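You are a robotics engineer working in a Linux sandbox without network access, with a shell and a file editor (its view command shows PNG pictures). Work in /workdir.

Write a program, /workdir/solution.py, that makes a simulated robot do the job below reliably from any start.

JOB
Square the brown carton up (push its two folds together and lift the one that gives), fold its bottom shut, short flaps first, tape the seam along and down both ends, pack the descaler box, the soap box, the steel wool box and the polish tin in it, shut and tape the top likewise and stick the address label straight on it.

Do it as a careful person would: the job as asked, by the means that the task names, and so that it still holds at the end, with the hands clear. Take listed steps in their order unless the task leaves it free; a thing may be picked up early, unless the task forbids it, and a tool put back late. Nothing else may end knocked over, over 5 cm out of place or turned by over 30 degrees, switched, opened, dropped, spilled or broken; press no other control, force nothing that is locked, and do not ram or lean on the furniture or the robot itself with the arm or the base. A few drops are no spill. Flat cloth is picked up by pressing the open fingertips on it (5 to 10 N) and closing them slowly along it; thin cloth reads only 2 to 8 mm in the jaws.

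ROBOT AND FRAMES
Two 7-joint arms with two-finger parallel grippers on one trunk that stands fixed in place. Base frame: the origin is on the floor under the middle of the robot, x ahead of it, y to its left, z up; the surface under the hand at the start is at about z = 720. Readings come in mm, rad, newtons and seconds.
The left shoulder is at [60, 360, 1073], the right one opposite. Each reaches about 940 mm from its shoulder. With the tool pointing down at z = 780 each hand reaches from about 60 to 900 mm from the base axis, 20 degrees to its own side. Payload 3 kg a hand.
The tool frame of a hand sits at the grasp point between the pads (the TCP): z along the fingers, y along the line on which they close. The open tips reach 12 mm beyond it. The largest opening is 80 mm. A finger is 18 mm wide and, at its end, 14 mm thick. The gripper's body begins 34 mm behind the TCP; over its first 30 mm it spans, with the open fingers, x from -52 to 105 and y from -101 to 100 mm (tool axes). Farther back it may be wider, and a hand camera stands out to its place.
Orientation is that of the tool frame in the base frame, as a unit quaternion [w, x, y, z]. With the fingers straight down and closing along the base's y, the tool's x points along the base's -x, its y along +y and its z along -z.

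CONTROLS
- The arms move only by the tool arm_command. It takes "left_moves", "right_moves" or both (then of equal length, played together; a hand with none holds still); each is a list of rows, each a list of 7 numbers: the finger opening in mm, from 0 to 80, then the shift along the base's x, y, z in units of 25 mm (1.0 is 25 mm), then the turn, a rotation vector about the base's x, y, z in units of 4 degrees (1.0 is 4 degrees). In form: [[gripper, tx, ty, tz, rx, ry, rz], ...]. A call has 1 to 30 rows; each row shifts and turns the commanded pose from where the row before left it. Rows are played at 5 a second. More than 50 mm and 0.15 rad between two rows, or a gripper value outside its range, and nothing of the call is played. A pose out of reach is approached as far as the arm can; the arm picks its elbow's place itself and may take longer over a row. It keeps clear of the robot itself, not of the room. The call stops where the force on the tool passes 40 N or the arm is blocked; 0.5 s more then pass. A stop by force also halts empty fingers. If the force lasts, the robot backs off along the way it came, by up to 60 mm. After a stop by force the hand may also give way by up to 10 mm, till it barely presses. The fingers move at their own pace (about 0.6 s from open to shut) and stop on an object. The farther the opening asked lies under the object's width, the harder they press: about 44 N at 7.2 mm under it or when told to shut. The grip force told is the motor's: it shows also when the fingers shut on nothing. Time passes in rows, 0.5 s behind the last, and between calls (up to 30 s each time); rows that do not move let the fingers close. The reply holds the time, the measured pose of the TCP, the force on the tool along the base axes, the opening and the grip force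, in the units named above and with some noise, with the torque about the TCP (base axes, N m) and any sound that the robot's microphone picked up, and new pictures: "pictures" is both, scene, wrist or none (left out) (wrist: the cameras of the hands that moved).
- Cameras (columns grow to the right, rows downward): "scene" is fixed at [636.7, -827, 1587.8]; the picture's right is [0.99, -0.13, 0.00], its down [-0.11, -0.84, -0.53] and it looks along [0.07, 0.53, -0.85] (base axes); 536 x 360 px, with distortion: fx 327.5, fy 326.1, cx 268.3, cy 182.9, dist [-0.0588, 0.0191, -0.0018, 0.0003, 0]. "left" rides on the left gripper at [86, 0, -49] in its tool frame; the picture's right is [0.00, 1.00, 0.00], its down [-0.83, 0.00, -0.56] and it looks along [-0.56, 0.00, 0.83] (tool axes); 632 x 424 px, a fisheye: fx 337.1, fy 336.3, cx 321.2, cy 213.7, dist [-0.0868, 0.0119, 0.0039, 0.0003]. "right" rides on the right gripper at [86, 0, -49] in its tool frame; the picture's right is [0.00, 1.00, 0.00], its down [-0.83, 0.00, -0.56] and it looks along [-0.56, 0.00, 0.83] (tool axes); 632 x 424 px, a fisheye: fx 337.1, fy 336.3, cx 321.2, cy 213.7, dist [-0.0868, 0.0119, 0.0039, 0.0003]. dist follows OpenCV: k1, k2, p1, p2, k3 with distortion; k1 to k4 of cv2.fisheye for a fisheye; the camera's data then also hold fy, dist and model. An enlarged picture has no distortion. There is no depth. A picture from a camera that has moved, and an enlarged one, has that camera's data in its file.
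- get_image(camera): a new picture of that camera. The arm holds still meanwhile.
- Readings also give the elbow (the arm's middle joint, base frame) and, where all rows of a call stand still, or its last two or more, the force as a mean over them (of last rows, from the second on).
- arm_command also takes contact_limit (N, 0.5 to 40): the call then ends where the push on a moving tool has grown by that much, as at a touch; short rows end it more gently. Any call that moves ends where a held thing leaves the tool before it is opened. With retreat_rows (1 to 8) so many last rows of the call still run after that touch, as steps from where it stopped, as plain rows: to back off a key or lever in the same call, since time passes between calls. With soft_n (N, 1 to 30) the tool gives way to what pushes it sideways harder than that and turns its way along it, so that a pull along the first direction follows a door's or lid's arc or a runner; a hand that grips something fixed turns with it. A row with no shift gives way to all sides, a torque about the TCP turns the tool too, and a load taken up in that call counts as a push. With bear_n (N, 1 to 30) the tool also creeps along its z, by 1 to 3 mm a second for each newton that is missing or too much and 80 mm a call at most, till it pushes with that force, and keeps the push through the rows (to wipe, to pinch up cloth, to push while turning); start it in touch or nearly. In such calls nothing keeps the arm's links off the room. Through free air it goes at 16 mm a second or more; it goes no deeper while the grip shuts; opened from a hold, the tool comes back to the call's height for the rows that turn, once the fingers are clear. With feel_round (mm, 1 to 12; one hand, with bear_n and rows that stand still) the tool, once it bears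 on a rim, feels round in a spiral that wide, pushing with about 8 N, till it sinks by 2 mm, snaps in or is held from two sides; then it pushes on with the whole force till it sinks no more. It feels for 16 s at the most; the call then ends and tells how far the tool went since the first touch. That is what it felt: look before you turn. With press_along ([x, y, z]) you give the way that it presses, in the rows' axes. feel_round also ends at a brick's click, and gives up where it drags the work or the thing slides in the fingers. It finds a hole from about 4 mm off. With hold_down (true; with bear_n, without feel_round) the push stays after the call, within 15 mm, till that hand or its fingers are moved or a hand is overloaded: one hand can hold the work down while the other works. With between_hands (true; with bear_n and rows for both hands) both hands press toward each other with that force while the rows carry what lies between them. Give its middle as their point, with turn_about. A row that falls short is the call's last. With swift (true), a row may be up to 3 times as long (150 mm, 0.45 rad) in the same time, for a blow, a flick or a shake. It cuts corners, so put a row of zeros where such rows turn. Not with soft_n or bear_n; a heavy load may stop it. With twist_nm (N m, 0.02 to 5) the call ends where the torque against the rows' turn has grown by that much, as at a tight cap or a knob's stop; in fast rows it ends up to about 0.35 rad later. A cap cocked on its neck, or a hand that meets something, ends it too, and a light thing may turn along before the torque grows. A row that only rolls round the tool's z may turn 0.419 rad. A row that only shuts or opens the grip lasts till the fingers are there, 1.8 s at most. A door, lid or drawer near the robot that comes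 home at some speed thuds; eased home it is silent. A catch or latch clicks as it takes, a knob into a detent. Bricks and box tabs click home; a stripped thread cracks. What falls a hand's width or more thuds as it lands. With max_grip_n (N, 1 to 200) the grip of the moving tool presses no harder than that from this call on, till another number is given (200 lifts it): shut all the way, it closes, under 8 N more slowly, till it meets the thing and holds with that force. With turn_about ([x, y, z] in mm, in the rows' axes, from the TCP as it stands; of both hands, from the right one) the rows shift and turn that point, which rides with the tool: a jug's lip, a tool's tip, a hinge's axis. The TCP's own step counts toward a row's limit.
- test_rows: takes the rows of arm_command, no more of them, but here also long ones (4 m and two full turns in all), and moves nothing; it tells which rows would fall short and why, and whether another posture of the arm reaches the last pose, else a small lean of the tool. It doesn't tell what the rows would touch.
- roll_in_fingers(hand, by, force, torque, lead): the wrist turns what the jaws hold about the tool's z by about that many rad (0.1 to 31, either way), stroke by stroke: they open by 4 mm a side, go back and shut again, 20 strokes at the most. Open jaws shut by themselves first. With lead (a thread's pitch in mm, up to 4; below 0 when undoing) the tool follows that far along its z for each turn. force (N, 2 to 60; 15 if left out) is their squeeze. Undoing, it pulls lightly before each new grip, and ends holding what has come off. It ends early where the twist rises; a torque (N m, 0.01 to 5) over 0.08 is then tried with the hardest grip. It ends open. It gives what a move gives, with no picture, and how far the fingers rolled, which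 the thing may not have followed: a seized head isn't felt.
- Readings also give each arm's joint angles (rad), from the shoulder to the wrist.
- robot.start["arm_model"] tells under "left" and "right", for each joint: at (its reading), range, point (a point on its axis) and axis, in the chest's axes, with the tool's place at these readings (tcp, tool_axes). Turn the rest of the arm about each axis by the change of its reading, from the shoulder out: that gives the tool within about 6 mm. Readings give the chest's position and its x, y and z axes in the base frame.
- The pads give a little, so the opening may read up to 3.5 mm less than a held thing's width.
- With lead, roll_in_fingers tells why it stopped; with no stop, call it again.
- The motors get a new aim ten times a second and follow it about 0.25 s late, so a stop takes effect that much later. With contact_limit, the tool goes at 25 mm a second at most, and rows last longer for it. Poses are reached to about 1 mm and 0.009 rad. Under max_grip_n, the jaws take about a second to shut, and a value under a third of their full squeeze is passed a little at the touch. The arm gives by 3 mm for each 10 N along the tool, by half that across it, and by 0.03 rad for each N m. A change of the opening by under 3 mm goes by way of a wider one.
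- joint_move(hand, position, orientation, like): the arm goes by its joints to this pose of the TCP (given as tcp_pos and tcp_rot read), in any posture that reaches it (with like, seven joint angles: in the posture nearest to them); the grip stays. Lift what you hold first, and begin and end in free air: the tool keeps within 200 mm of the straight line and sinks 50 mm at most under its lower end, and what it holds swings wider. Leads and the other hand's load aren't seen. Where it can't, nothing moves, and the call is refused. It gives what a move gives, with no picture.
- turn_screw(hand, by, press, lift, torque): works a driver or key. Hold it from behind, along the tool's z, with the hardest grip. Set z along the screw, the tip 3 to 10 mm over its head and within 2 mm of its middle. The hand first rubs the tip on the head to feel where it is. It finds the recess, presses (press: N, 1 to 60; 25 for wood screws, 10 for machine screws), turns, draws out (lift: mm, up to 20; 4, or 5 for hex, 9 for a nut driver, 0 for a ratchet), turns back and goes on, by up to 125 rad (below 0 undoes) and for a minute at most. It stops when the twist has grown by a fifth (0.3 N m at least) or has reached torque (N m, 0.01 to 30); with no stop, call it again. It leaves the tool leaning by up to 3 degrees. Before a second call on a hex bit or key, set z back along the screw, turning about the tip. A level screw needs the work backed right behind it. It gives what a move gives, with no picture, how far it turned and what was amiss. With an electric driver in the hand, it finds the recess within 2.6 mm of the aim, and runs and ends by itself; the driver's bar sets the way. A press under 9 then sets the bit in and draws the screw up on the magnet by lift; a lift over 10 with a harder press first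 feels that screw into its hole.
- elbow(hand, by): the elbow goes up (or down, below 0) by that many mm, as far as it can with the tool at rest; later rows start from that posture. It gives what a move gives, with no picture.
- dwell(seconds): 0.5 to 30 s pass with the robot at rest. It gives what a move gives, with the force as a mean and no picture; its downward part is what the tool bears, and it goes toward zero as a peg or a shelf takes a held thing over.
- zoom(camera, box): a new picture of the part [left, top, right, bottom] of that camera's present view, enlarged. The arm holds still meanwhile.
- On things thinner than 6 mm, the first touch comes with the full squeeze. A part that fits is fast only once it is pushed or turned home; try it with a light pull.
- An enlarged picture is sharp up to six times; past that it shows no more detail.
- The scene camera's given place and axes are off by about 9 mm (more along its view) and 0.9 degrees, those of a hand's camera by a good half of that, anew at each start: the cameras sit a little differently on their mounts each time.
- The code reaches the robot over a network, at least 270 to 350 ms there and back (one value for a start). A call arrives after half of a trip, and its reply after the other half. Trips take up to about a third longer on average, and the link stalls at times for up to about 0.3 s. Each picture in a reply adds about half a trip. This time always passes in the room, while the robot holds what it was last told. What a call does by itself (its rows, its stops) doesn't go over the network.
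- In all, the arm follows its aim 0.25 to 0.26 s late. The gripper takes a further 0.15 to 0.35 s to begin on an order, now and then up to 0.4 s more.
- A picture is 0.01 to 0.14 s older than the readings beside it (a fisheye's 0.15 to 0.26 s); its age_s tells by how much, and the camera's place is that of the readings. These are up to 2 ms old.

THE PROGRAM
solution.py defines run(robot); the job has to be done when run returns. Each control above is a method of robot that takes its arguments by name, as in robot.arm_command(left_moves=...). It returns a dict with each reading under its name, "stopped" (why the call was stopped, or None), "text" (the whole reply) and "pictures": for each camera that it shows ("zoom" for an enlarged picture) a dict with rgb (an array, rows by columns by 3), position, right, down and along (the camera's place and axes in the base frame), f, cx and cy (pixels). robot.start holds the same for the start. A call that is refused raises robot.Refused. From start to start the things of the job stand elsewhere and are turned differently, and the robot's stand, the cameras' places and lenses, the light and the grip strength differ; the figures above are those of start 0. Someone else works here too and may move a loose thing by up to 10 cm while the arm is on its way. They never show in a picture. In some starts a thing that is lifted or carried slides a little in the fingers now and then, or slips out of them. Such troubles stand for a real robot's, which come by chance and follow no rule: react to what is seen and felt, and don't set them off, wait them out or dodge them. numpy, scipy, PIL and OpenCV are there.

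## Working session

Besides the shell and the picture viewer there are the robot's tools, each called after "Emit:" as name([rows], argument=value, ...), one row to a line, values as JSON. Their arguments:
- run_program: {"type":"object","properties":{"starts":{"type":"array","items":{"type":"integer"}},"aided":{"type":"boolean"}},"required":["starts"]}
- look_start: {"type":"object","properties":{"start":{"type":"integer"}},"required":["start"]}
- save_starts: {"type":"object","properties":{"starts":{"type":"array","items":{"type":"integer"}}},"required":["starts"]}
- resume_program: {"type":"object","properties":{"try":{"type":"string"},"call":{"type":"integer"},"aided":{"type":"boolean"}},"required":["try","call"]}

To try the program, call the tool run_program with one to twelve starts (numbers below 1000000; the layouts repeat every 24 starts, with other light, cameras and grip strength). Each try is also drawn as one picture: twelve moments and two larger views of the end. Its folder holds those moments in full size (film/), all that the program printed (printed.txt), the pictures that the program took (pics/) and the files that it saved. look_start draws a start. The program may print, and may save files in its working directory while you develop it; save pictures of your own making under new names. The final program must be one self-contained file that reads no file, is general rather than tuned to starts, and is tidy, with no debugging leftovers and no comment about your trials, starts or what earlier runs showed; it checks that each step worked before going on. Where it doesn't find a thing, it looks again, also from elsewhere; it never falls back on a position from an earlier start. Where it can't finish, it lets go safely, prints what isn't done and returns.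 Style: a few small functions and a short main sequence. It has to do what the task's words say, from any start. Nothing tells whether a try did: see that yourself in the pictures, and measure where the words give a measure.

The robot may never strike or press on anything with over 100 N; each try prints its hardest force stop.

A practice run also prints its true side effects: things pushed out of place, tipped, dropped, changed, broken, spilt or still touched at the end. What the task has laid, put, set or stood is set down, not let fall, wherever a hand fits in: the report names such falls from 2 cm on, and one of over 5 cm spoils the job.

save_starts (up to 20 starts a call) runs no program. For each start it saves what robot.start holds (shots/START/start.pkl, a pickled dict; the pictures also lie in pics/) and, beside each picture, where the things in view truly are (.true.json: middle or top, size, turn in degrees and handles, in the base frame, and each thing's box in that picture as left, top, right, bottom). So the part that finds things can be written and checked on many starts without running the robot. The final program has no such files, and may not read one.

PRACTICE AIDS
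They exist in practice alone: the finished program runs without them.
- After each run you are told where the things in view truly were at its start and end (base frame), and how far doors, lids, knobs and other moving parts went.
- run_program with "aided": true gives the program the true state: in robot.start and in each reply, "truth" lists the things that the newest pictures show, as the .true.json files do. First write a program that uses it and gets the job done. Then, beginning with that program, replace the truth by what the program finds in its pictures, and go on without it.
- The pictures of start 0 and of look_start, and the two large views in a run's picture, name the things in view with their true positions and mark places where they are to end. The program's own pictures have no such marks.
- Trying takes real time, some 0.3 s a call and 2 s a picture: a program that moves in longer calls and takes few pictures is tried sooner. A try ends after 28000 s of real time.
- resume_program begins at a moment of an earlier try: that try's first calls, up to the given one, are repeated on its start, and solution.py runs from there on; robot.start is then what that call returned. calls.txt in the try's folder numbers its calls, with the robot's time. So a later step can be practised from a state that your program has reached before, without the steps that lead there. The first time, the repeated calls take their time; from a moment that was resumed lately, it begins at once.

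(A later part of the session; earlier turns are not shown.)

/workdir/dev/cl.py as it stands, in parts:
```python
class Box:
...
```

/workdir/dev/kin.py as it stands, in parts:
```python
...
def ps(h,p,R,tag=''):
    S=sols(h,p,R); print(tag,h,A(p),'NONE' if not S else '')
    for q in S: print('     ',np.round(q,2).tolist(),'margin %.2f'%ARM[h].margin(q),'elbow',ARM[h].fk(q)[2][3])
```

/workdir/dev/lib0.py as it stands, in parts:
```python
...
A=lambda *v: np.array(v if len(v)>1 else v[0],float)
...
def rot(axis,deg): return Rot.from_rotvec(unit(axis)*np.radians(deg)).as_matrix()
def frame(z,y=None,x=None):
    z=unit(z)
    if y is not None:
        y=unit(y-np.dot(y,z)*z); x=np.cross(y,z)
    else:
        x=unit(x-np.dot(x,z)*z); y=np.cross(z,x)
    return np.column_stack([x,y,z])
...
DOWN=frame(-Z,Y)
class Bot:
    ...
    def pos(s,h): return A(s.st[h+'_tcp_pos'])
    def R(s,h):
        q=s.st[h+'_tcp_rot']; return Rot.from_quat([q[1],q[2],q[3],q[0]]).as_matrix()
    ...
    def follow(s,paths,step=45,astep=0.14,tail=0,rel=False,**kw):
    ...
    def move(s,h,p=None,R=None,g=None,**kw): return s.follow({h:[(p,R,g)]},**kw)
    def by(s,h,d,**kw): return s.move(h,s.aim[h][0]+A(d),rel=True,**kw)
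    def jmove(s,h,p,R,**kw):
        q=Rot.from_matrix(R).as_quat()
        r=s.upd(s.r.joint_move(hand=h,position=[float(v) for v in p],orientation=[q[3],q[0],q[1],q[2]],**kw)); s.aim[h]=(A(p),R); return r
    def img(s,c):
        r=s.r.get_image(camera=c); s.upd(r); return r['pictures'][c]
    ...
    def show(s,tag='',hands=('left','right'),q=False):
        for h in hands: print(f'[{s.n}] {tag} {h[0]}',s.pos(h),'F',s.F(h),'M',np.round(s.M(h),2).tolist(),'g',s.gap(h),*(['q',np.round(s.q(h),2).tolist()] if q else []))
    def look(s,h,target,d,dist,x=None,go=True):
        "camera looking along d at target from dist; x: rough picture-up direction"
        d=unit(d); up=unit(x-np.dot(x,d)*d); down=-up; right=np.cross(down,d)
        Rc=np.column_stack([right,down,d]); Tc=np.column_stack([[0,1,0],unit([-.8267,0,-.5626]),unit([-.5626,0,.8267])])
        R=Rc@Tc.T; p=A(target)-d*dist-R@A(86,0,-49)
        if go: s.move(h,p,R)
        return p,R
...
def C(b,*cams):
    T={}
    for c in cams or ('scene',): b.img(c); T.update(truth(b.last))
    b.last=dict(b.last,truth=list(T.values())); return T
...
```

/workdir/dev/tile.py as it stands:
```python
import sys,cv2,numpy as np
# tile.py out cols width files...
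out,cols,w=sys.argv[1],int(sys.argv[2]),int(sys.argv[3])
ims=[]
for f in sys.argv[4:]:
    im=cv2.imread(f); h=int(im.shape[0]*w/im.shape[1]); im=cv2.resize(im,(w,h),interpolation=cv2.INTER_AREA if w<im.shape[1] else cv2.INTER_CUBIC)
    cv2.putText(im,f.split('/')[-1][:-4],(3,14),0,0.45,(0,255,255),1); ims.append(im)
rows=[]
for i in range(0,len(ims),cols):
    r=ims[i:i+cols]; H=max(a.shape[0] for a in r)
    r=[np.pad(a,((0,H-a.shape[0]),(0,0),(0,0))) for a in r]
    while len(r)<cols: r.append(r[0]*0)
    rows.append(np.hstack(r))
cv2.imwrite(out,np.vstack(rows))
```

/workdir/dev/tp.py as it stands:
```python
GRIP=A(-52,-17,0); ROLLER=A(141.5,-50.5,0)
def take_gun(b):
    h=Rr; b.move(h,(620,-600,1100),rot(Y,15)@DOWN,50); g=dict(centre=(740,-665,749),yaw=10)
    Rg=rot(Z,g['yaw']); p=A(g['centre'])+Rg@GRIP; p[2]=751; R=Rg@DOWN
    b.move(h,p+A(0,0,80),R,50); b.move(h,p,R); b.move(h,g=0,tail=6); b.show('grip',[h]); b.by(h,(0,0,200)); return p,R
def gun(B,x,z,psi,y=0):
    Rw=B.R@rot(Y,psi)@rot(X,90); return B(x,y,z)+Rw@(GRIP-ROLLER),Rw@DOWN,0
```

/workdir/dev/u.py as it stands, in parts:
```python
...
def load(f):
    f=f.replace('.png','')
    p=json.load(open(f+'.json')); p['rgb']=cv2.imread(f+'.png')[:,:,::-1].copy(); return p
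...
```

Emit:
resume_program(try="049_start21", call=334, aided=true)

```text
start 21: the program ran to its end; ended at 724 s after 46 calls; force stops 1, the hardest at 44 N; side effects: none; picture: runs/050_start21/film.png
truly, at the start (base frame, mm): brown carton middle [710.0, -250.0, 722.0], turned -90.0 degrees; descaler box middle [735.0, 70.0, 751.0], turned 0.0 degrees; brown carton inside top [665.0, -250.0, 808.0], turned -90.0 degrees; soap box middle [625.0, 70.0, 742.0], turned 0.0 degrees; steel wool box middle [735.0, -22.0, 747.0], turned 0.0 degrees; polish tin middle [625.0, -22.0, 741.0], turned -90.0 degrees; address label middle [884.0, 25.0, 795.0], turned -90.0 degrees; brown carton back bottom flap middle [616.0, -420.0, 732.0], turned to 0.0 degrees (shut 90.0, open 0.0); brown carton back wall middle [710.0, -420.0, 732.0], turned to 178.0 degrees (shut 90.0, open 0.0); grey board middle [680.0, 25.0, 723.0], turned -90.0 degrees; brown carton front bottom flap middle [616.0, -250.0, 722.0], turned to 0.0 degrees (shut 90.0, open 0.0); brown carton left bottom flap middle [620.0, -215.0, 729.0], turned to 0.0 degrees (shut 90.0, open 0.0); brown carton left wall middle [710.0, -215.0, 729.0], turned to 2.0 degrees (shut 90.0, open 0.0); brown carton back top flap middle [804.0, -420.0, 732.0], turned to 0.0 degrees (shut 90.0, open 0.0); orange t-shirt middle [678.0, 315.0, 751.0]; brown carton front top flap middle [804.0, -250.0, 722.0], turned to 0.0 degrees (shut 90.0, open 0.0)
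truly, at the end (base frame, mm): brown carton middle [643.0, -246.0, 772.0], turned -2.0 degrees; descaler box middle [647.0, -302.0, 780.0], turned 87.0 degrees; steel wool box middle [732.0, -300.0, 748.0], turned 90.0 degrees; address label middle [884.0, 25.0, 795.0], turned -90.0 degrees; brown carton back top flap middle [644.0, -376.0, 823.0], turned to 90.1 degrees (shut 90.0, open 0.0); brown carton left top flap middle [564.0, -328.0, 818.0], turned to 91.7 degrees (shut 90.0, open 0.0); brown carton front top flap middle [641.0, -289.0, 823.0], turned to 90.2 degrees (shut 90.0, open 0.0); brown carton right top flap middle [721.0, -337.0, 819.0], turned to 90.0 degrees (shut 90.0, open 0.0); brown carton left wall middle [520.0, -328.0, 772.0], turned to 87.8 degrees (shut 90.0, open 0.0); brown carton back wall middle [642.0, -419.0, 772.0], turned to 92.2 degrees (shut 90.0, open 0.0); brown carton right wall middle [764.0, -338.0, 772.0], turned to 87.8 degrees (shut 90.0, open 0.0); grey board middle [680.0, 25.0, 723.0], turned -90.0 degrees; orange t-shirt middle [678.0, 315.0, 751.0]; label feeder middle [910.0, 25.0, 757.0], turned -90.0 degrees; wash basket middle [800.0, 305.0, 762.0], turned -90.0 degrees
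truly, parts that move: brown carton back bottom flap turns from 90 (shut) to 0 (open) degrees: 0 at the start, 0 to 0 on the way, 0 at the end; brown carton back wall turns from 90 (shut) to 0 (open) degrees: 178 at the start, 92.2 to 178 on the way, 92.2 at the end; brown carton front bottom flap turns from 90 (shut) to 0 (open) degrees: 0 at the start, 0 to 90 on the way, 90 at the end; brown carton left bottom flap turns from 90 (shut) to 0 (open) degrees: 0 at the start, 0 to 89.8 on the way, 89.8 at the end; brown carton left wall turns from 90 (shut) to 0 (open) degrees: 2 at the start, 2 to 87.8 on the way, 87.8 at the end; brown carton back top flap turns from 90 (shut) to 0 (open) degrees: 0 at the start, 0 to 90.3 on the way, 90.1 at the end; brown carton front top flap turns from 90 (shut) to 0 (open) degrees: 0 at the start, 0 to 90.3 on the way, 90.2 at the end; brown carton left top flap turns from 90 (shut) to 0 (open) degrees: 91.8 at the start, 91.7 to 91.8 on the way, 91.7 at the end
  STOP 1 touch
touch 1 roller [136.   -0.9 -53.6] F [ 1.8 -0.6 -4.5] M -0.08 FL [-4.8 -0.5 16.6]
      inhand [-1.7 -0.1 -2.5]
bear 3 roller [136.2  -0.3 -53.8] F [ 4.1 -0.8 -4.8] M -0.53 FL [-5.6 -0.7 15.8]
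      inhand [-1.8  0.2 -3.1]
  TXT 5 ['heard: snap, rip, rip']
up 5 roller [135.6   0.   -2.9] F [ 4.8 -0.2 -5. ] M -0.87 FL [-4.6 -1.1 17.1]
      inhand [-1.   0.8 -2.7]
  TXT 7 ['heard: rip']
corner 7 roller [100.9  -1.4  19.3] F [0.1 0.3 0.4] M -0.03 FL [-5.6 -0.6 16.4]
      inhand [-1.2  1.2 -2.5]
bear 9 roller [101.2  -1.7  17. ] F [-0.4  1.1  1.8] M 0.05 FL [-4.3 -0.4 15.6]
      inhand [-1.6  0.7 -3. ]
  STOP 13 touch
left 14 roller [101.7  -1.4  16.8] F [-0.2 -0.9  2.6] M -0.12 FL [-2.5  2.  15.9]
      inhand [-0.8  0.7 -2.6]
  TXT 16 ['heard: rip, rip, rip, rip, rip, rip']
top 16 roller [-107.4   -3.    16.6] F [0.5 1.  4.5] M -0.31 FL [-2.   2.7 15.4]
      inhand [-1.3 -0.1 -2.8]
turned 18 roller [-105.5    0.5   16.8] F [0.8 0.8 1.6] M -0.54 FL [-2.5  0.7 15.7]
      inhand [-1.1  0.3 -3.3]
bear 20 roller [-105.6    0.8   16.9] F [ 0.1 -0.1  0.5] M -0.33 FL [-2.   2.3 15.7]
      inhand [-1.8  0.7 -3.3]
corner 22 roller [-136.5    2.    -9.5] F [-0.5 -0.2 -3.1] M 0.32 FL [-3.3  1.9 15.8]
      inhand [-0.9  0.4 -2.8]
  TXT 24 ['heard: rip']
bear 24 roller [-133.8    2.3  -10.7] F [-4.1 -0.6 -3.3] M 0.81 FL [-1.8  1.  16.7]
      inhand [-1.1 -0.2 -2.4]
  TXT 26 ['heard: rip, snap, rip']
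down 26 roller [-134.     2.7  -58.7] F [-5.7 -0.1 -3.3] M 0.86 FL [-3.1  2.  15.3]
      inhand [-0.6  0.7 -2.4]
[27] q r [ 348.1 -319.9  876.3] F [-5.7 -0.1 -3.3] M [0.02, 0.86, 0.07] g 22.1 q [-0.74, 0.39, 0.17, 2.66, 1.04, 1.57, -0.98]
  TXT 28 ['heard: rip, snap']
cut 28 roller [-135.2   -0.2  -57.7] F [-11.2  -0.8   1.1] M 1.03 FL [ 0.1 -0.5 16.3]
      inhand [-1.3 -0.3 -3.5]
  TXT 34 ['heard: thud']
  STOP 35 stopped in row 1 (right hand): the force on the tool passed its limit at 44 N (the readings are from after the
[35] down r [ 697.  -690.2  784.8] F [-1.   0.7  4.4] M [0.02, -0.04, 0.01] g 4.0
   T ([643.0, -246.0, 772.0], -2.0, 90) {'frontT': 90, 'leftT': 92, 'leftwall': 88, 'backT': 90, 'rightT': 90, 'backwall': 92, 'rightwall': 88}
   T ([643.0, -246.0, 772.0], -2.0, 90) {'frontT': 90, 'leftT': 92, 'backwall': 92, 'backT': 90, 'rightT': 90, 'leftwall': 88, 'rightwall': 88}
  SHORT 45 right 6 0 [-0.14, 0.0, 0.17, 2.11, -0.0, 1.03, 0.03]
```

View /workdir/runs/050_start21/film.png

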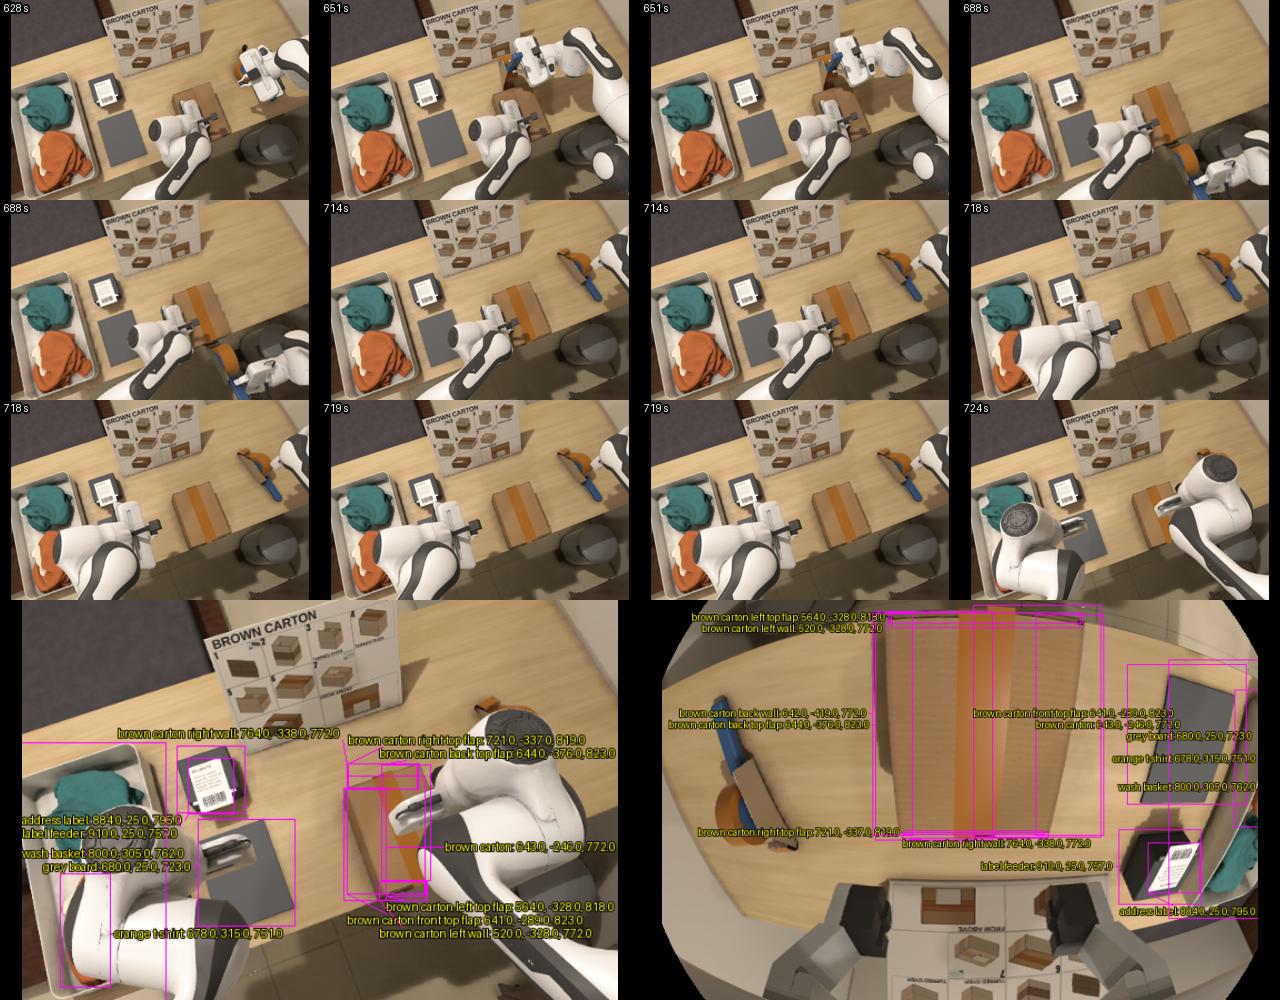

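```bash
cd /workdir; ls runs/050_start21/pics | grep png | tr '\n' ' '; tail -20 runs/050_start21/calls.txt
```

```text
400_scene.png 402_right.png 404_right.png 406_right.png 408_right.png 410_right.png 415_right.png 417_right.png 419_right.png 421_right.png 424_right.png 426_right.png 428_right.png 430_right.png 439_scene.png 442_scene.png 443_zoom.png 444_scene.png 447_right.png 361 693.7 s get_image
362 696.9 s arm_command
363 697.2 s get_image
364 698.4 s arm_command
365 699.8 s arm_command
366 702.2 s arm_command
367 706.6 s arm_command
368 708.0 s arm_command
369 709.2 s arm_command
370 711.9 s arm_command
371 713.7 s arm_command
372 714.0 s get_image
373 715.3 s arm_command
374 717.4 s arm_command
375 717.7 s get_image
376 718.1 s zoom
377 718.6 s get_image
378 721.1 s joint_move
379 723.9 s arm_command
380 724.2 s get_image
```

```bash
cd /workdir; python3 dev/tile.py view/t.png 3 520 runs/050_start21/pics/{402,428,430}_right.png runs/050_start21/pics/439_scene.png runs/050_start21/pics/443_zoom.png runs/050_start21/pics/447_right.png
```

```text
(no output)
```

View /workdir/view/t.png

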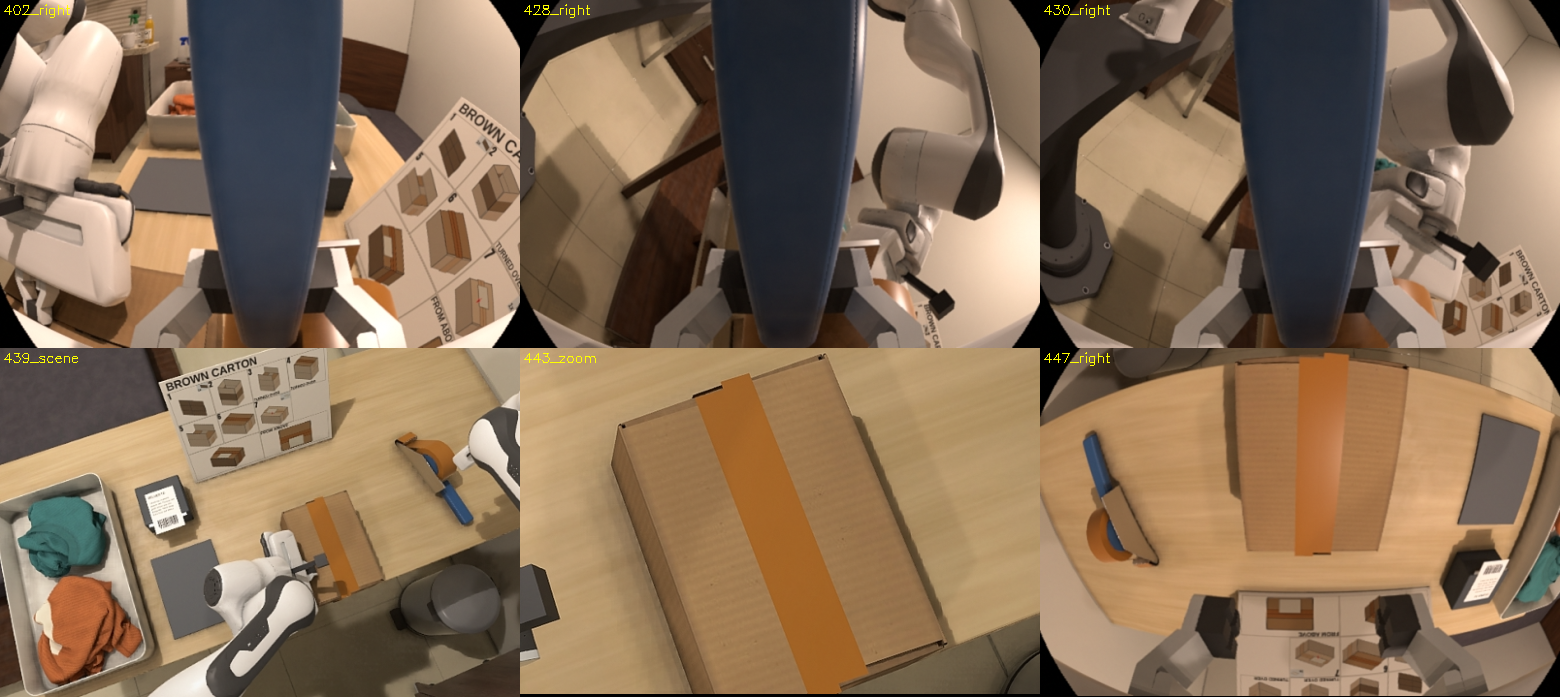

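```bash
cd /workdir; cat > dev/e1.py <<'EOF'
def inhand(b,tag):
    h=Rr; t=C(b,h).get('blue tape gun'); b.show(tag,[h],1)
    if t:
        Rw=b.R(h)@DOWN.T; c=Rw.T@(A(t['centre'])-b.pos(h))+GRIP; k=Rw.T@(A(t['handles'][0])-b.pos(h))+GRIP; print('      inhand',c,k)
def run(robot):
    b=Bot(robot); h=Rr; b.grip[L]=0; b.grip[h]=0; d=0
    Rg=rot(Z,10); p0=A(737,-662,751)+Rg@GRIP; R0=Rg@DOWN
    inhand(b,'a'); b.img('scene')
    b.move(h,p0+A(0,0,150),R0); inhand(b,'b'); b.img('scene')
    for i in range(3): b.by(h,(0,0,-45)); inhand(b,'c')
    b.img('scene')
EOF
cat dev/lib0.py dev/cl.py dev/tp.py dev/e1.py > solution.py
```

```text
(no output)
```

Emit:
resume_program(try="050_start21", call=366, aided=true)

```text
start 21: the program ran to its end; ended at 713 s after 12 calls; force stops 0; side effects: parcel front top is still touched; parcel gun is still touched; picture: runs/051_start21/film.png
truly, at the start (base frame, mm): brown carton middle [710.0, -250.0, 722.0], turned -90.0 degrees; descaler box middle [735.0, 70.0, 751.0], turned 0.0 degrees; brown carton inside top [665.0, -250.0, 808.0], turned -90.0 degrees; soap box middle [625.0, 70.0, 742.0], turned 0.0 degrees; steel wool box middle [735.0, -22.0, 747.0], turned 0.0 degrees; polish tin middle [625.0, -22.0, 741.0], turned -90.0 degrees; address label middle [884.0, 25.0, 795.0], turned -90.0 degrees; brown carton back bottom flap middle [616.0, -420.0, 732.0], turned to 0.0 degrees (shut 90.0, open 0.0); brown carton back wall middle [710.0, -420.0, 732.0], turned to 178.0 degrees (shut 90.0, open 0.0); grey board middle [680.0, 25.0, 723.0], turned -90.0 degrees; brown carton front bottom flap middle [616.0, -250.0, 722.0], turned to 0.0 degrees (shut 90.0, open 0.0); brown carton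 left bottom flap middle [620.0, -215.0, 729.0], turned to 0.0 degrees (shut 90.0, open 0.0); brown carton left wall middle [710.0, -215.0, 729.0], turned to 2.0 degrees (shut 90.0, open 0.0); brown carton back top flap middle [804.0, -420.0, 732.0], turned to 0.0 degrees (shut 90.0, open 0.0); orange t-shirt middle [678.0, 315.0, 751.0]; brown carton front top flap middle [804.0, -250.0, 722.0], turned to 0.0 degrees (shut 90.0, open 0.0)
truly, at the end (base frame, mm): brown carton middle [642.0, -246.0, 772.0], turned -2.0 degrees; descaler box middle [647.0, -302.0, 780.0], turned 87.0 degrees; steel wool box middle [732.0, -300.0, 748.0], turned 90.0 degrees; address label middle [884.0, 25.0, 795.0], turned -90.0 degrees; brown carton front top flap middle [641.0, -289.0, 823.0], turned to 90.2 degrees (shut 90.0, open 0.0); blue tape gun middle [734.0, -660.0, 761.0], turned 10.0 degrees; brown carton left top flap middle [563.0, -328.0, 818.0], turned to 91.7 degrees (shut 90.0, open 0.0); brown carton left wall middle [520.0, -328.0, 772.0], turned to 87.8 degrees (shut 90.0, open 0.0); brown carton back top flap middle [643.0, -376.0, 823.0], turned to 90.1 degrees (shut 90.0, open 0.0); brown carton right top flap middle [720.0, -337.0, 819.0], turned to 90.0 degrees (shut 90.0, open 0.0); brown carton back wall middle [641.0, -419.0, 772.0], turned to 92.2 degrees (shut 90.0, open 0.0); brown carton right wall middle [764.0, -338.0, 772.0], turned to 87.8 degrees (shut 90.0, open 0.0); grey board middle [680.0, 25.0, 723.0], turned -90.0 degrees; label feeder middle [910.0, 25.0, 757.0], turned -90.0 degrees; carton leaflet middle [1055.0, -280.0, 853.0], turned -90.0 degrees
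truly, parts that move: brown carton back bottom flap turns from 90 (shut) to 0 (open) degrees: 0 at the start, 0 to 90 on the way, 90 at the end; brown carton back wall turns from 90 (shut) to 0 (open) degrees: 178 at the start, 92.2 to 178 on the way, 92.2 at the end; brown carton front bottom flap turns from 90 (shut) to 0 (open) degrees: 0 at the start, 0 to 0 on the way, 0 at the end; brown carton left bottom flap turns from 90 (shut) to 0 (open) degrees: 0 at the start, 0 to 89.8 on the way, 89.8 at the end; brown carton left wall turns from 90 (shut) to 0 (open) degrees: 2 at the start, 2 to 87.8 on the way, 87.8 at the end; brown carton back top flap turns from 90 (shut) to 0 (open) degrees: 0 at the start, 0 to 90.3 on the way, 90.1 at the end; brown carton front top flap turns from 90 (shut) to 0 (open) degrees: 0 at the start, 0 to 90.3 on the way, 90.2 at the end; brown carton left top flap turns from 90 (shut) to 0 (open) degrees: 91.8 at the start, 91.7 to 91.8 on the way, 91.7 at the end
[1] a r [ 438.8 -475.5 1066.3] F [ 0.5  0.6 -5. ] M [0.04, 0.29, 0.01] g 22.1 q [-0.8, 0.17, 0.01, 2.24, 0.97, 2.04, -0.11]
      inhand [-0.7  0.3 -2.6] [-94.4 -16.8  -3.2]
[4] b r [ 691.2 -687.2  898.2] F [-0.3  0.1 -3.1] M [-0.12, 0.26, 0.01] g 22.1 q [-0.48, 0.69, 0.01, 1.51, -0.0, 0.95, -0.66]
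      inhand [-2.2  0.5 -4.1] [-94.9 -17.   -1.3]
[7] c r [ 689.8 -686.5  852.6] F [-0.5  0.6 -4.3] M [-0.17, 0.33, -0.03] g 22.1 q [-0.48, 0.75, 0.01, 1.52, -0.0, 0.87, -0.66]
      inhand [-1.8  0.7 -4.5] [-95.4 -16.6  -1.7]
[9] c r [ 690.3 -684.3  811.7] F [ 0.9  0.6 -1.6] M [-0.13, 0.28, -0.02] g 22.1 q [-0.48, 0.83, 0.0, 1.52, -0.0, 0.8, -0.65]
      inhand [-3.3  0.8 -6.7] [-97.  -16.5  -3.7]
[11] c r [ 688.4 -686.5  767.3] F [ 1.   0.2 -3. ] M [-0.13, 0.3, -0.03] g 22.1 q [-0.48, 0.91, 0.0, 1.49, -0.0, 0.74, -0.66]
      inhand [-2.4  0.8 -6.3] [-96.  -16.5  -3.3]
```

```bash
cd /workdir; python3 dev/tile.py view/t.png 2 760 runs/048_start21/pics/{420,422}_left.png; python3 - <<'EOF'
import json
for s in range(22):
    T={t['name']:t for f in ('scene','left','right') for t in json.load(open(f'shots/{s}/pics/000_{f}.true.json'))['things']}
    print(s,[ (T[n]['centre'],T[n]['yaw']) if n in T else None for n in ('address label','label feeder','blue tape gun','carton leaflet')])
EOF
```

```text
0 [([875.0, -74.0, 795.0], -79.0), ([900.0, -69.0, 757.0], -79.0), None, None]
1 [([858.0, 61.0, 795.0], -79.0), None, None, None]
2 [([860.0, 22.0, 795.0], -71.0), ([885.0, 30.0, 757.0], -71.0), None, None]
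3 [([907.0, 71.0, 795.0], -84.0), ([933.0, 74.0, 757.0], -84.0), None, None]
4 [([874.0, -74.0, 795.0], -97.0), None, None, None]
5 [([869.0, 77.0, 795.0], -90.0), ([895.0, 77.0, 757.0], -90.0), None, None]
6 [([852.0, 66.0, 795.0], -94.0), None, None, None]
7 [([863.0, 94.0, 795.0], -87.0), None, None, None]
8 [([864.0, 68.0, 795.0], -89.0), None, None, None]
9 [([857.0, 102.0, 795.0], -89.0), None, None, None]
10 [([873.0, 31.0, 795.0], -83.0), None, None, None]
11 [([893.0, -43.0, 795.0], -113.0), None, None, None]
12 [([872.0, 68.0, 795.0], -108.0), None, None, None]
13 [([882.0, 62.0, 795.0], -100.0), None, None, None]
14 [([892.0, 43.0, 795.0], -87.0), None, None, None]
15 [([889.0, 58.0, 795.0], -88.0), None, None, None]
16 [([879.0, 39.0, 795.0], -76.0), None, None, None]
17 [([902.0, -50.0, 795.0], -100.0), None, None, None]
18 [([847.0, -78.0, 795.0], -79.0), ([873.0, -73.0, 757.0], -79.0), None, None]
19 [([902.0, 50.0, 795.0], -97.0), None, None, None]
20 [([884.0, 25.0, 795.0], -90.0), None, None, None]
21 [([884.0, 25.0, 795.0], -90.0), None, None, None]
```

View /workdir/view/t.png

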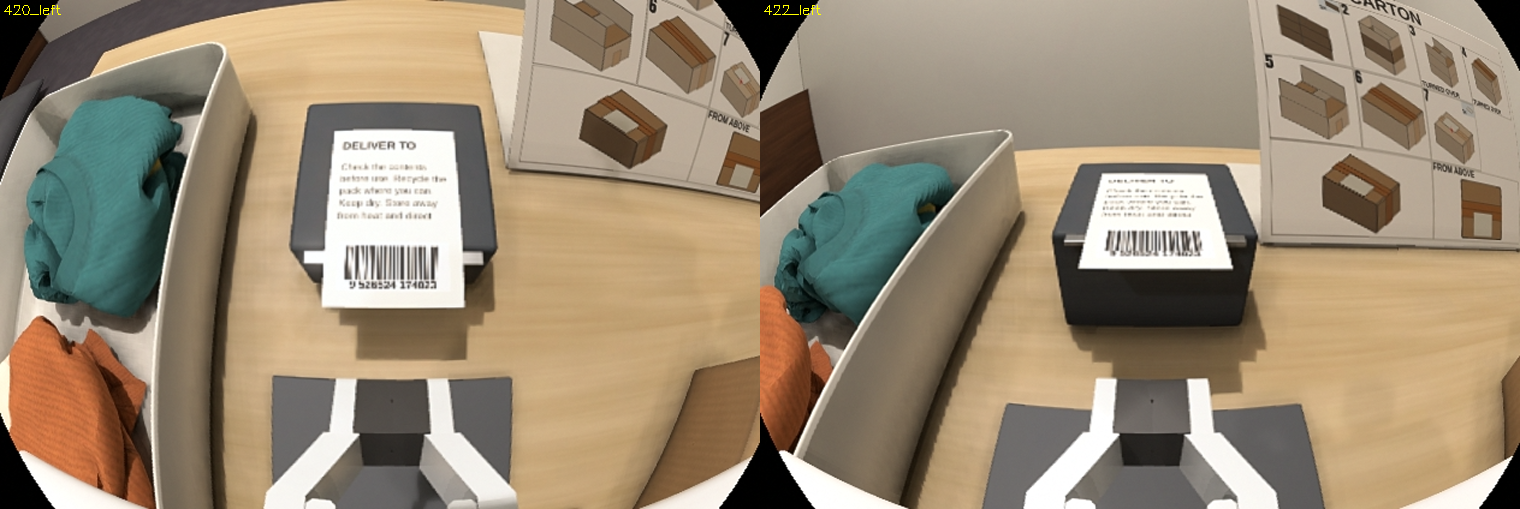

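```bash
cd /workdir; cat > dev/e1.py <<'EOF'
def lab(b,tag,*c):
    t=C(b,*c).get('address label'); b.show(tag,[L],1); print('     ',t and {k:t[k] for k in t if k!='name'})
def run(robot):
    b=Bot(robot); h=Rr; b.grip[L]=0; b.grip[h]=0; d=0
    Rg=rot(Z,10); p0=A(737,-662,751)+Rg@GRIP; R0=Rg@DOWN
    b.move(h,p0+A(0,0,30),R0); b.by(h,(0,0,-40),contact_limit=4); b.move(h,g=50,tail=3); b.by(h,(0,0,200))
    b.by(L,(0,0,30)); b.by(L,(0,150,200))
    def RL(th): t=np.radians(th); return frame(A(np.cos(t),0,-np.sin(t)),x=-Y)
    R=RL(40); tip=A(845,25,795); p=tip-12*R[:,2]
    b.jmove(L,p+A(-60,0,80),R,like=[0.3,0.8,0,1.5,0,1.8,-1.5]); b.show('j',[L],1)
    b.look(Rr,(860,25,800),A(.25,1,-.35),270,x=Z); b.show('look',[Rr],1)
    b.move(L,p+A(-40,0,0),R,30); lab(b,'pre',L,Rr)
    b.move(L,p,R,step=10,tail=1); lab(b,'in',L,Rr)
    b.move(L,g=0,tail=5); lab(b,'pinch',L,Rr)
    b.by(L,(-10,0,15),step=5); lab(b,'up',Rr)
    b.by(L,(-20,0,40),step=8); lab(b,'up',Rr)
    b.by(L,(-40,0,40),step=8); lab(b,'up',L,Rr)
    b.by(L,(-30,0,30),step=8); lab(b,'up',L,Rr)
EOF
cat dev/lib0.py dev/cl.py dev/tp.py dev/e1.py > solution.py; cd dev; python3 - <<'EOF'
from kin import *
def RL(th): t=np.radians(th); return frame(A(np.cos(t),0,-np.sin(t)),x=-Y)
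ps('left',A(776,25,880),RL(40),'pick')
ps('left',A(580,-285,830),RL(70),'lay')
ps('left',A(580,-285,830),RL(90),'lay')
ps('right',A(776,25,880),RL(40),'pick')
ps('right',A(580,-285,830),RL(70),'lay')
EOF
```

```text
pick left [776.  25. 880.] 
      [1.27, 1.25, -0.94, 1.52, 1.29, 0.13, 1.42] margin 0.47 elbow [ 218.5   79.3 1125.5]
      [0.42, 0.81, -0.02, 1.5, -1.56, 0.3, -2.87] margin 0.78 elbow [ 321.5  243.3 1230.1]
      [0.7, 1.24, -0.24, 0.7, 2.58, -0.58, -0.49] margin 0.00 elbow [ 320.2  164.5 1100.7]
lay left [ 580. -285.  830.] 
      [0.6, 1.32, 0.79, 0.83, -1.18, 1.12, -3.38] margin 0.27 elbow [ 291.9  131.  1094.8]
lay left [ 580. -285.  830.] NONE
pick right [776.  25. 880.] 
      [0.5, 0.88, -0.02, 1.4, -1.42, 0.36, 0.18] margin 0.85 elbow [ 320.6 -220.3 1211.8]
      [1.05, 1.04, -0.72, 1.54, -0.2, 0.03, -0.52] margin 0.61 elbow [ 258.4 -123.  1178.6]
      [-1.92, -1.21, 2.27, 1.48, 0.77, 0.1, -1.26] margin 0.51 elbow [ 227.4  -86.2 1133.6]
lay right [ 580. -285.  830.] 
      [-0.31, 0.4, 0.31, 2.37, -1.22, 0.11, -0.42] margin 0.66 elbow [ 252.6 -396.3 1334.3]
      [0.55, 0.39, -0.25, 2.45, 0.77, -0.02, -2.02] margin 0.55 elbow [ 236.3 -277.  1335.1]
      [0.17, 0.54, 0.05, 1.94, 2.84, -0.34, 2.05] margin 0.02 elbow [ 288.7 -316.  1301.9]
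      [-0.27, 0.6, 0.66, 2.08, 1.96, -0.47, -3.43] margin 0.10 elbow [ 298.  -374.1 1296.2]
```

```bash
cd /workdir; cat > dev/e1.py <<'EOF'
def lab(b,tag,*c):
    t=C(b,*c).get('address label'); b.show(tag,[Rr]); print('     ',t and {k:t[k] for k in t if k!='name'})
def RL(th): t=np.radians(th); return frame(A(np.cos(t),0,-np.sin(t)),x=-Y)
def run(robot):
    b=Bot(robot); h=Rr; b.grip[L]=0; b.grip[h]=0; d=0
    Rg=rot(Z,10); p0=A(737,-662,751)+Rg@GRIP; R0=Rg@DOWN
    b.move(h,p0+A(0,0,30),R0); b.by(h,(0,0,-40),contact_limit=4); b.move(h,g=50,tail=3); b.by(h,(0,0,200))
    b.by(L,(0,0,30)); b.by(L,(0,150,200))
    b.jmove(L,(640,300,1050),DOWN,like=[0.436,0.442,0.07,1.602,-0.033,1.098,0.513])
    p,R=b.look(L,(850,25,810),A(.1,-1,-.45),300,x=Z,go=False); b.jmove(L,p,R); b.show('look',[L],1)
    R=RL(40); tip=A(845,25,795); p=tip-12*R[:,2]
    b.move(h,(650,-350,1050),DOWN); b.jmove(h,(700,-200,1000),R,like=[0.3,0.88,-0.02,1.4,-1.42,0.36,0.18]); b.show('j',[h],1)
    b.move(h,p+A(-60,0,80),R,30)
    b.move(h,p+A(-40,0,0),R,30); lab(b,'pre',L,Rr)
    b.move(h,p,R,step=10,tail=1); lab(b,'in',L,Rr)
    b.move(h,g=0,tail=5); lab(b,'pinch',L,Rr)
    b.by(h,(-10,0,15),step=5); lab(b,'up',L)
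    b.by(h,(-20,0,40),step=8); lab(b,'up',L)
    b.by(h,(-40,0,40),step=8); lab(b,'up',L,Rr)
    b.by(h,(-30,0,30),step=8); lab(b,'up',L,Rr)
EOF
cat dev/lib0.py dev/cl.py dev/tp.py dev/e1.py > solution.py
```

```text
(no output)
```

Emit:
resume_program(try="050_start21", call=366, aided=true)

```text
start 21: the program ran to its end; ended at 750 s after 30 calls; force stops 1, the hardest at 40 N; side effects: parcel label is still touched; wash basket is still touched; picture: runs/052_start21/film.png
truly, at the start (base frame, mm): brown carton middle [710.0, -250.0, 722.0], turned -90.0 degrees; descaler box middle [735.0, 70.0, 751.0], turned 0.0 degrees; brown carton inside top [665.0, -250.0, 808.0], turned -90.0 degrees; soap box middle [625.0, 70.0, 742.0], turned 0.0 degrees; steel wool box middle [735.0, -22.0, 747.0], turned 0.0 degrees; polish tin middle [625.0, -22.0, 741.0], turned -90.0 degrees; address label middle [884.0, 25.0, 795.0], turned -90.0 degrees; brown carton back bottom flap middle [616.0, -420.0, 732.0], turned to 0.0 degrees (shut 90.0, open 0.0); brown carton back wall middle [710.0, -420.0, 732.0], turned to 178.0 degrees (shut 90.0, open 0.0); grey board middle [680.0, 25.0, 723.0], turned -90.0 degrees; brown carton front bottom flap middle [616.0, -250.0, 722.0], turned to 0.0 degrees (shut 90.0, open 0.0); brown carton left bottom flap middle [620.0, -215.0, 729.0], turned to 0.0 degrees (shut 90.0, open 0.0); brown carton left wall middle [710.0, -215.0, 729.0], turned to 2.0 degrees (shut 90.0, open 0.0); brown carton back top flap middle [804.0, -420.0, 732.0], turned to 0.0 degrees (shut 90.0, open 0.0); orange t-shirt middle [678.0, 315.0, 751.0]; brown carton front top flap middle [804.0, -250.0, 722.0], turned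 to 0.0 degrees (shut 90.0, open 0.0)
truly, at the end (base frame, mm): brown carton middle [642.0, -246.0, 772.0], turned -2.0 degrees; address label middle [775.0, 26.0, 901.0], turned -90.0 degrees; wash basket middle [803.0, 309.0, 762.0], turned -90.0 degrees; teal t-shirt middle [933.0, 306.0, 756.0]; orange t-shirt middle [681.0, 318.0, 751.0]; grey board middle [680.0, 25.0, 723.0], turned -90.0 degrees; label feeder middle [910.0, 25.0, 757.0], turned -90.0 degrees; brown carton front top flap middle [641.0, -289.0, 823.0], turned to 90.2 degrees (shut 90.0, open 0.0); brown carton right top flap middle [720.0, -337.0, 819.0], turned to 90.0 degrees (shut 90.0, open 0.0); brown carton right wall middle [764.0, -338.0, 772.0], turned to 87.8 degrees (shut 90.0, open 0.0); brown carton left top flap middle [563.0, -328.0, 818.0], turned to 91.7 degrees (shut 90.0, open 0.0); brown carton back top flap middle [643.0, -376.0, 823.0], turned to 90.1 degrees (shut 90.0, open 0.0)
truly, parts that move: brown carton back bottom flap turns from 90 (shut) to 0 (open) degrees: 0 at the start, 0 to 0 on the way, 0 at the end; brown carton back wall turns from 90 (shut) to 0 (open) degrees: 178 at the start, 92.2 to 178 on the way, 92.2 at the end; brown carton front bottom flap turns from 90 (shut) to 0 (open) degrees: 0 at the start, 0 to 0 on the way, 0 at the end; brown carton left bottom flap turns from 90 (shut) to 0 (open) degrees: 0 at the start, 0 to 0 on the way, 0 at the end; brown carton left wall turns from 90 (shut) to 0 (open) degrees: 2 at the start, 2 to 87.8 on the way, 87.8 at the end; brown carton back top flap turns from 90 (shut) to 0 (open) degrees: 0 at the start, 0 to 90.1 on the way, 90.1 at the end; brown carton front top flap turns from 90 (shut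) to 0 (open) degrees: 0 at the start, 0 to 90.3 on the way, 90.2 at the end; brown carton left top flap turns from 90 (shut) to 0 (open) degrees: 91.8 at the start, 91.7 to 91.8 on the way, 91.7 at the end
  STOP 2 touch
[8] look l [830.4 225.4 875.7] F [ 0.  -0.3 -0.3] M [-0.01, -0.02, 0.01] g 0.1 q [-0.26, 1.41, 0.35, 0.8, 1.32, 1.55, 0.92]
  TXT 9 ['the left wrist leant on something, up to 9 N']
[10] j r [ 699.6 -200.8  999.7] F [ 0.4 -0.4 -0.1] M [-0.01, 0.0, -0.02] g 49.8 q [-0.02, 0.29, 0.18, 2.03, -1.85, 0.16, 0.34]
  TXT 11 ['the left wrist leant on something, up to 10 N']
  TXT 12 ['the left wrist leant on something, up to 10 N']
[14] pre r [793.4  23.2 803.4] F [-0.6  0.   0.3] M [0.01, 0.01, -0.01] g 29.7
      {'centre': [884.0, 25.0, 795.0], 'size': [76.0, 114.0, 0.0], 'yaw': -90.0, 'tilt': 0, 'foot_top_z': [794.0, 796.0]}
  TXT 15 ['the left wrist leant on something, up to 8 N']
[17] in r [838.1  24.9 805. ] F [-1.   0.   0.3] M [0.0, 0.01, 0.0] g 29.7
      {'centre': [884.0, 25.0, 795.0], 'size': [76.0, 114.0, 0.0], 'yaw': -90.0, 'tilt': 0, 'foot_top_z': [794.0, 796.0]}
  STOP 18 stopped in row 2 (right hand): the force on the tool passed its limit at 40 N (the readings are from after the
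[20] pinch r [839.9  26.4 815.8] F [-4.  -1.8  2.8] M [0.13, -0.03, 0.18] g 0.3
      {'centre': [889.0, 25.0, 807.0], 'size': [76.0, 114.0, 0.0], 'yaw': -90.0, 'tilt': 0, 'foot_top_z': [795.0, 819.0]}
[22] up r [831.7  26.5 830.4] F [-0.8  0.5  0.7] M [0.0, 0.01, 0.04] g 0.3
      {'centre': [879.0, 25.0, 814.0], 'size': [76.0, 114.0, 0.0], 'yaw': -90.0, 'tilt': 18, 'foot_top_z': [795.0, 834.0]}
[24] up r [810.6  27.  870.3] F [ 0.4 -0.2 -0.5] M [-0.01, 0.0, 0.01] g 0.3
      {'centre': [848.0, 25.0, 834.0], 'size': [76.0, 114.0, 0.0], 'yaw': -90.0, 'tilt': 45, 'foot_top_z': [795.0, 874.0]}
[27] up r [768.8  26.  909.4] F [-0.1 -0.4 -0.5] M [-0.03, -0.02, 0.03] g 0.3
      {'centre': [803.0, 25.0, 871.0], 'size': [76.0, 114.0, 0.0], 'yaw': -90.0, 'tilt': 51, 'foot_top_z': [829.0, 913.0]}
[30] up r [740.9  27.2 938. ] F [ 0.1 -0.6  0.1] M [0.01, -0.01, -0.02] g 0.3
      {'centre': [775.0, 26.0, 901.0], 'size': [76.0, 114.0, 0.0], 'yaw': -90.0, 'tilt': 50, 'foot_top_z': [859.0, 943.0]}
```

```bash
cd /workdir; python3 dev/tile.py view/t.png 4 470 runs/052_start21/pics/*_{left,right}.png; ls runs/052_start21/pics/*png
```

```text
runs/052_start21/pics/449_left.png
runs/052_start21/pics/450_right.png
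runs/052_start21/pics/452_left.png
runs/052_start21/pics/453_right.png
runs/052_start21/pics/456_left.png
runs/052_start21/pics/457_right.png
runs/052_start21/pics/459_left.png
runs/052_start21/pics/461_left.png
runs/052_start21/pics/463_left.png
runs/052_start21/pics/464_right.png
runs/052_start21/pics/466_left.png
runs/052_start21/pics/467_right.png
```

View /workdir/view/t.png

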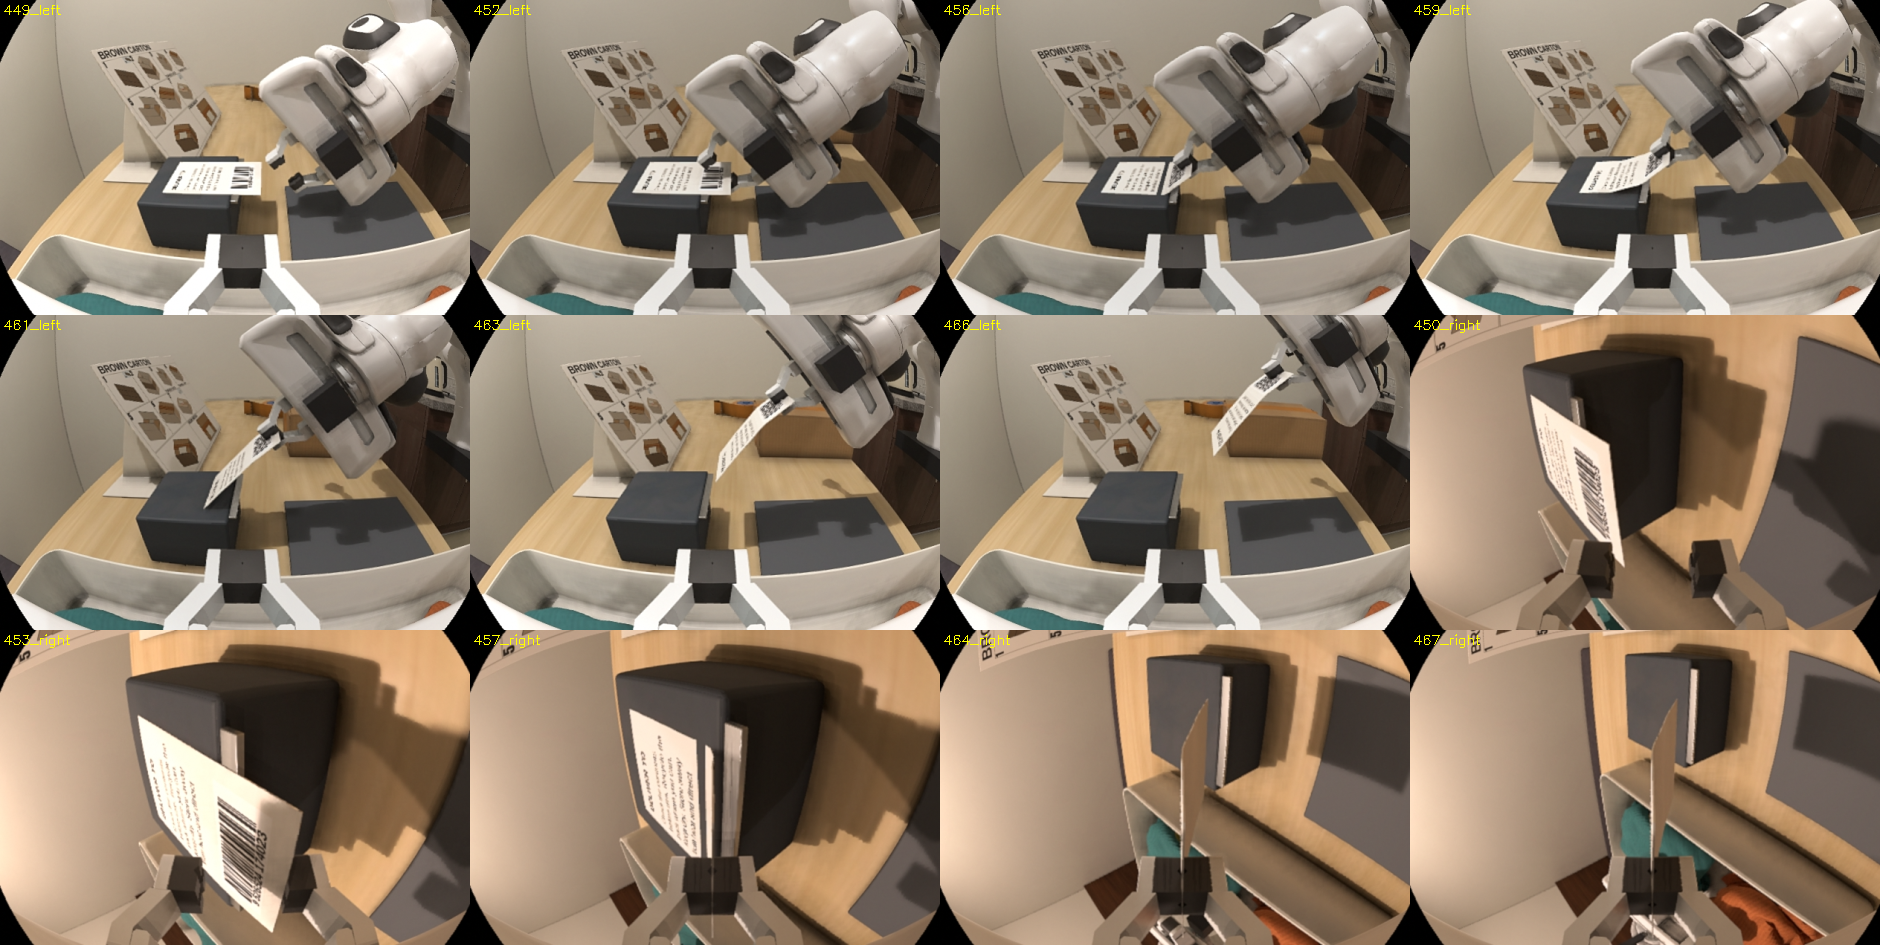

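```bash
cd /workdir; cat > dev/e1.py <<'EOF'
def lab(b,tag,*c):
    t=C(b,*c).get('address label'); b.show(tag,[Rr]); print('     ',t and (b.B.R.T@(A(t['centre'])-b.B.c),t['yaw'],t['tilt'],t['foot_top_z']))
def RL(th): t=np.radians(th); return frame(A(np.cos(t),0,-np.sin(t)),x=-Y)
def run(robot):
    b=Bot(robot); h=Rr; b.grip[L]=0; b.grip[h]=0; d=0
    b.B=B=Box((642,-332.5),-2,825)
    Rg=rot(Z,10); p0=A(737,-662,751)+Rg@GRIP; R0=Rg@DOWN
    b.move(h,p0+A(0,0,30),R0); b.by(h,(0,0,-40),contact_limit=4); b.move(h,g=50,tail=3); b.by(h,(0,0,200))
    b.by(L,(0,0,30)); b.by(L,(0,150,200))
    b.jmove(L,(640,300,1050),DOWN,like=[0.436,0.442,0.07,1.602,-0.033,1.098,0.513])
    R=RL(40); tip=A(841,25,802); p=tip-12*R[:,2]
    b.move(h,(650,-350,1050),DOWN); b.jmove(h,(700,-200,1000),R,like=[0.3,0.88,-0.02,1.4,-1.42,0.36,0.18])
    b.move(h,p+A(-60,0,80),R,40)
    b.move(h,p+A(-40,0,0),R,40)
    b.move(h,p,R,step=10,tail=1)
    b.move(h,g=0,tail=5); lab(b,'pinch',Rr)
    b.by(h,(-10,0,15),step=5); b.by(h,(-20,0,40),step=8); b.by(h,(-40,0,70),step=15); lab(b,'up',Rr)
    T=lambda x,z,th,g=0:(B(x,42,z)-12*(B.R@RL(th))[:,2],B.R@RL(th),g)
    b.move(h,*T(0,150,50)); b.move(h,*T(-5,110,50))
    p,R=b.look(L,B(0,42,20),A(0,-1,-.35),230,x=Z,go=False); b.jmove(L,p+A(0,60,100),R); b.move(L,p,R); lab(b,'over',L,Rr)
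    for x,z,th in ((-5,85,50),(-20,65,52),(-33,45,55),(-40,25,55),(-43,10,55)):
        b.move(h,*T(x,z,th),step=6,tail=1); lab(b,f'z{z}',L)
    b.follow({h:[T(-43+g/2*.82*0,10+g/2*.57,55,g) for g in (4,8,12)]},tail=3); lab(b,'open',L)
    for x in (-53,-63,-80): b.move(h,*T(x,13,55,12),step=3,tail=1); lab(b,f'x{x}',L)
EOF
cat dev/lib0.py dev/cl.py dev/tp.py dev/e1.py > solution.py
```

```text
(no output)
```

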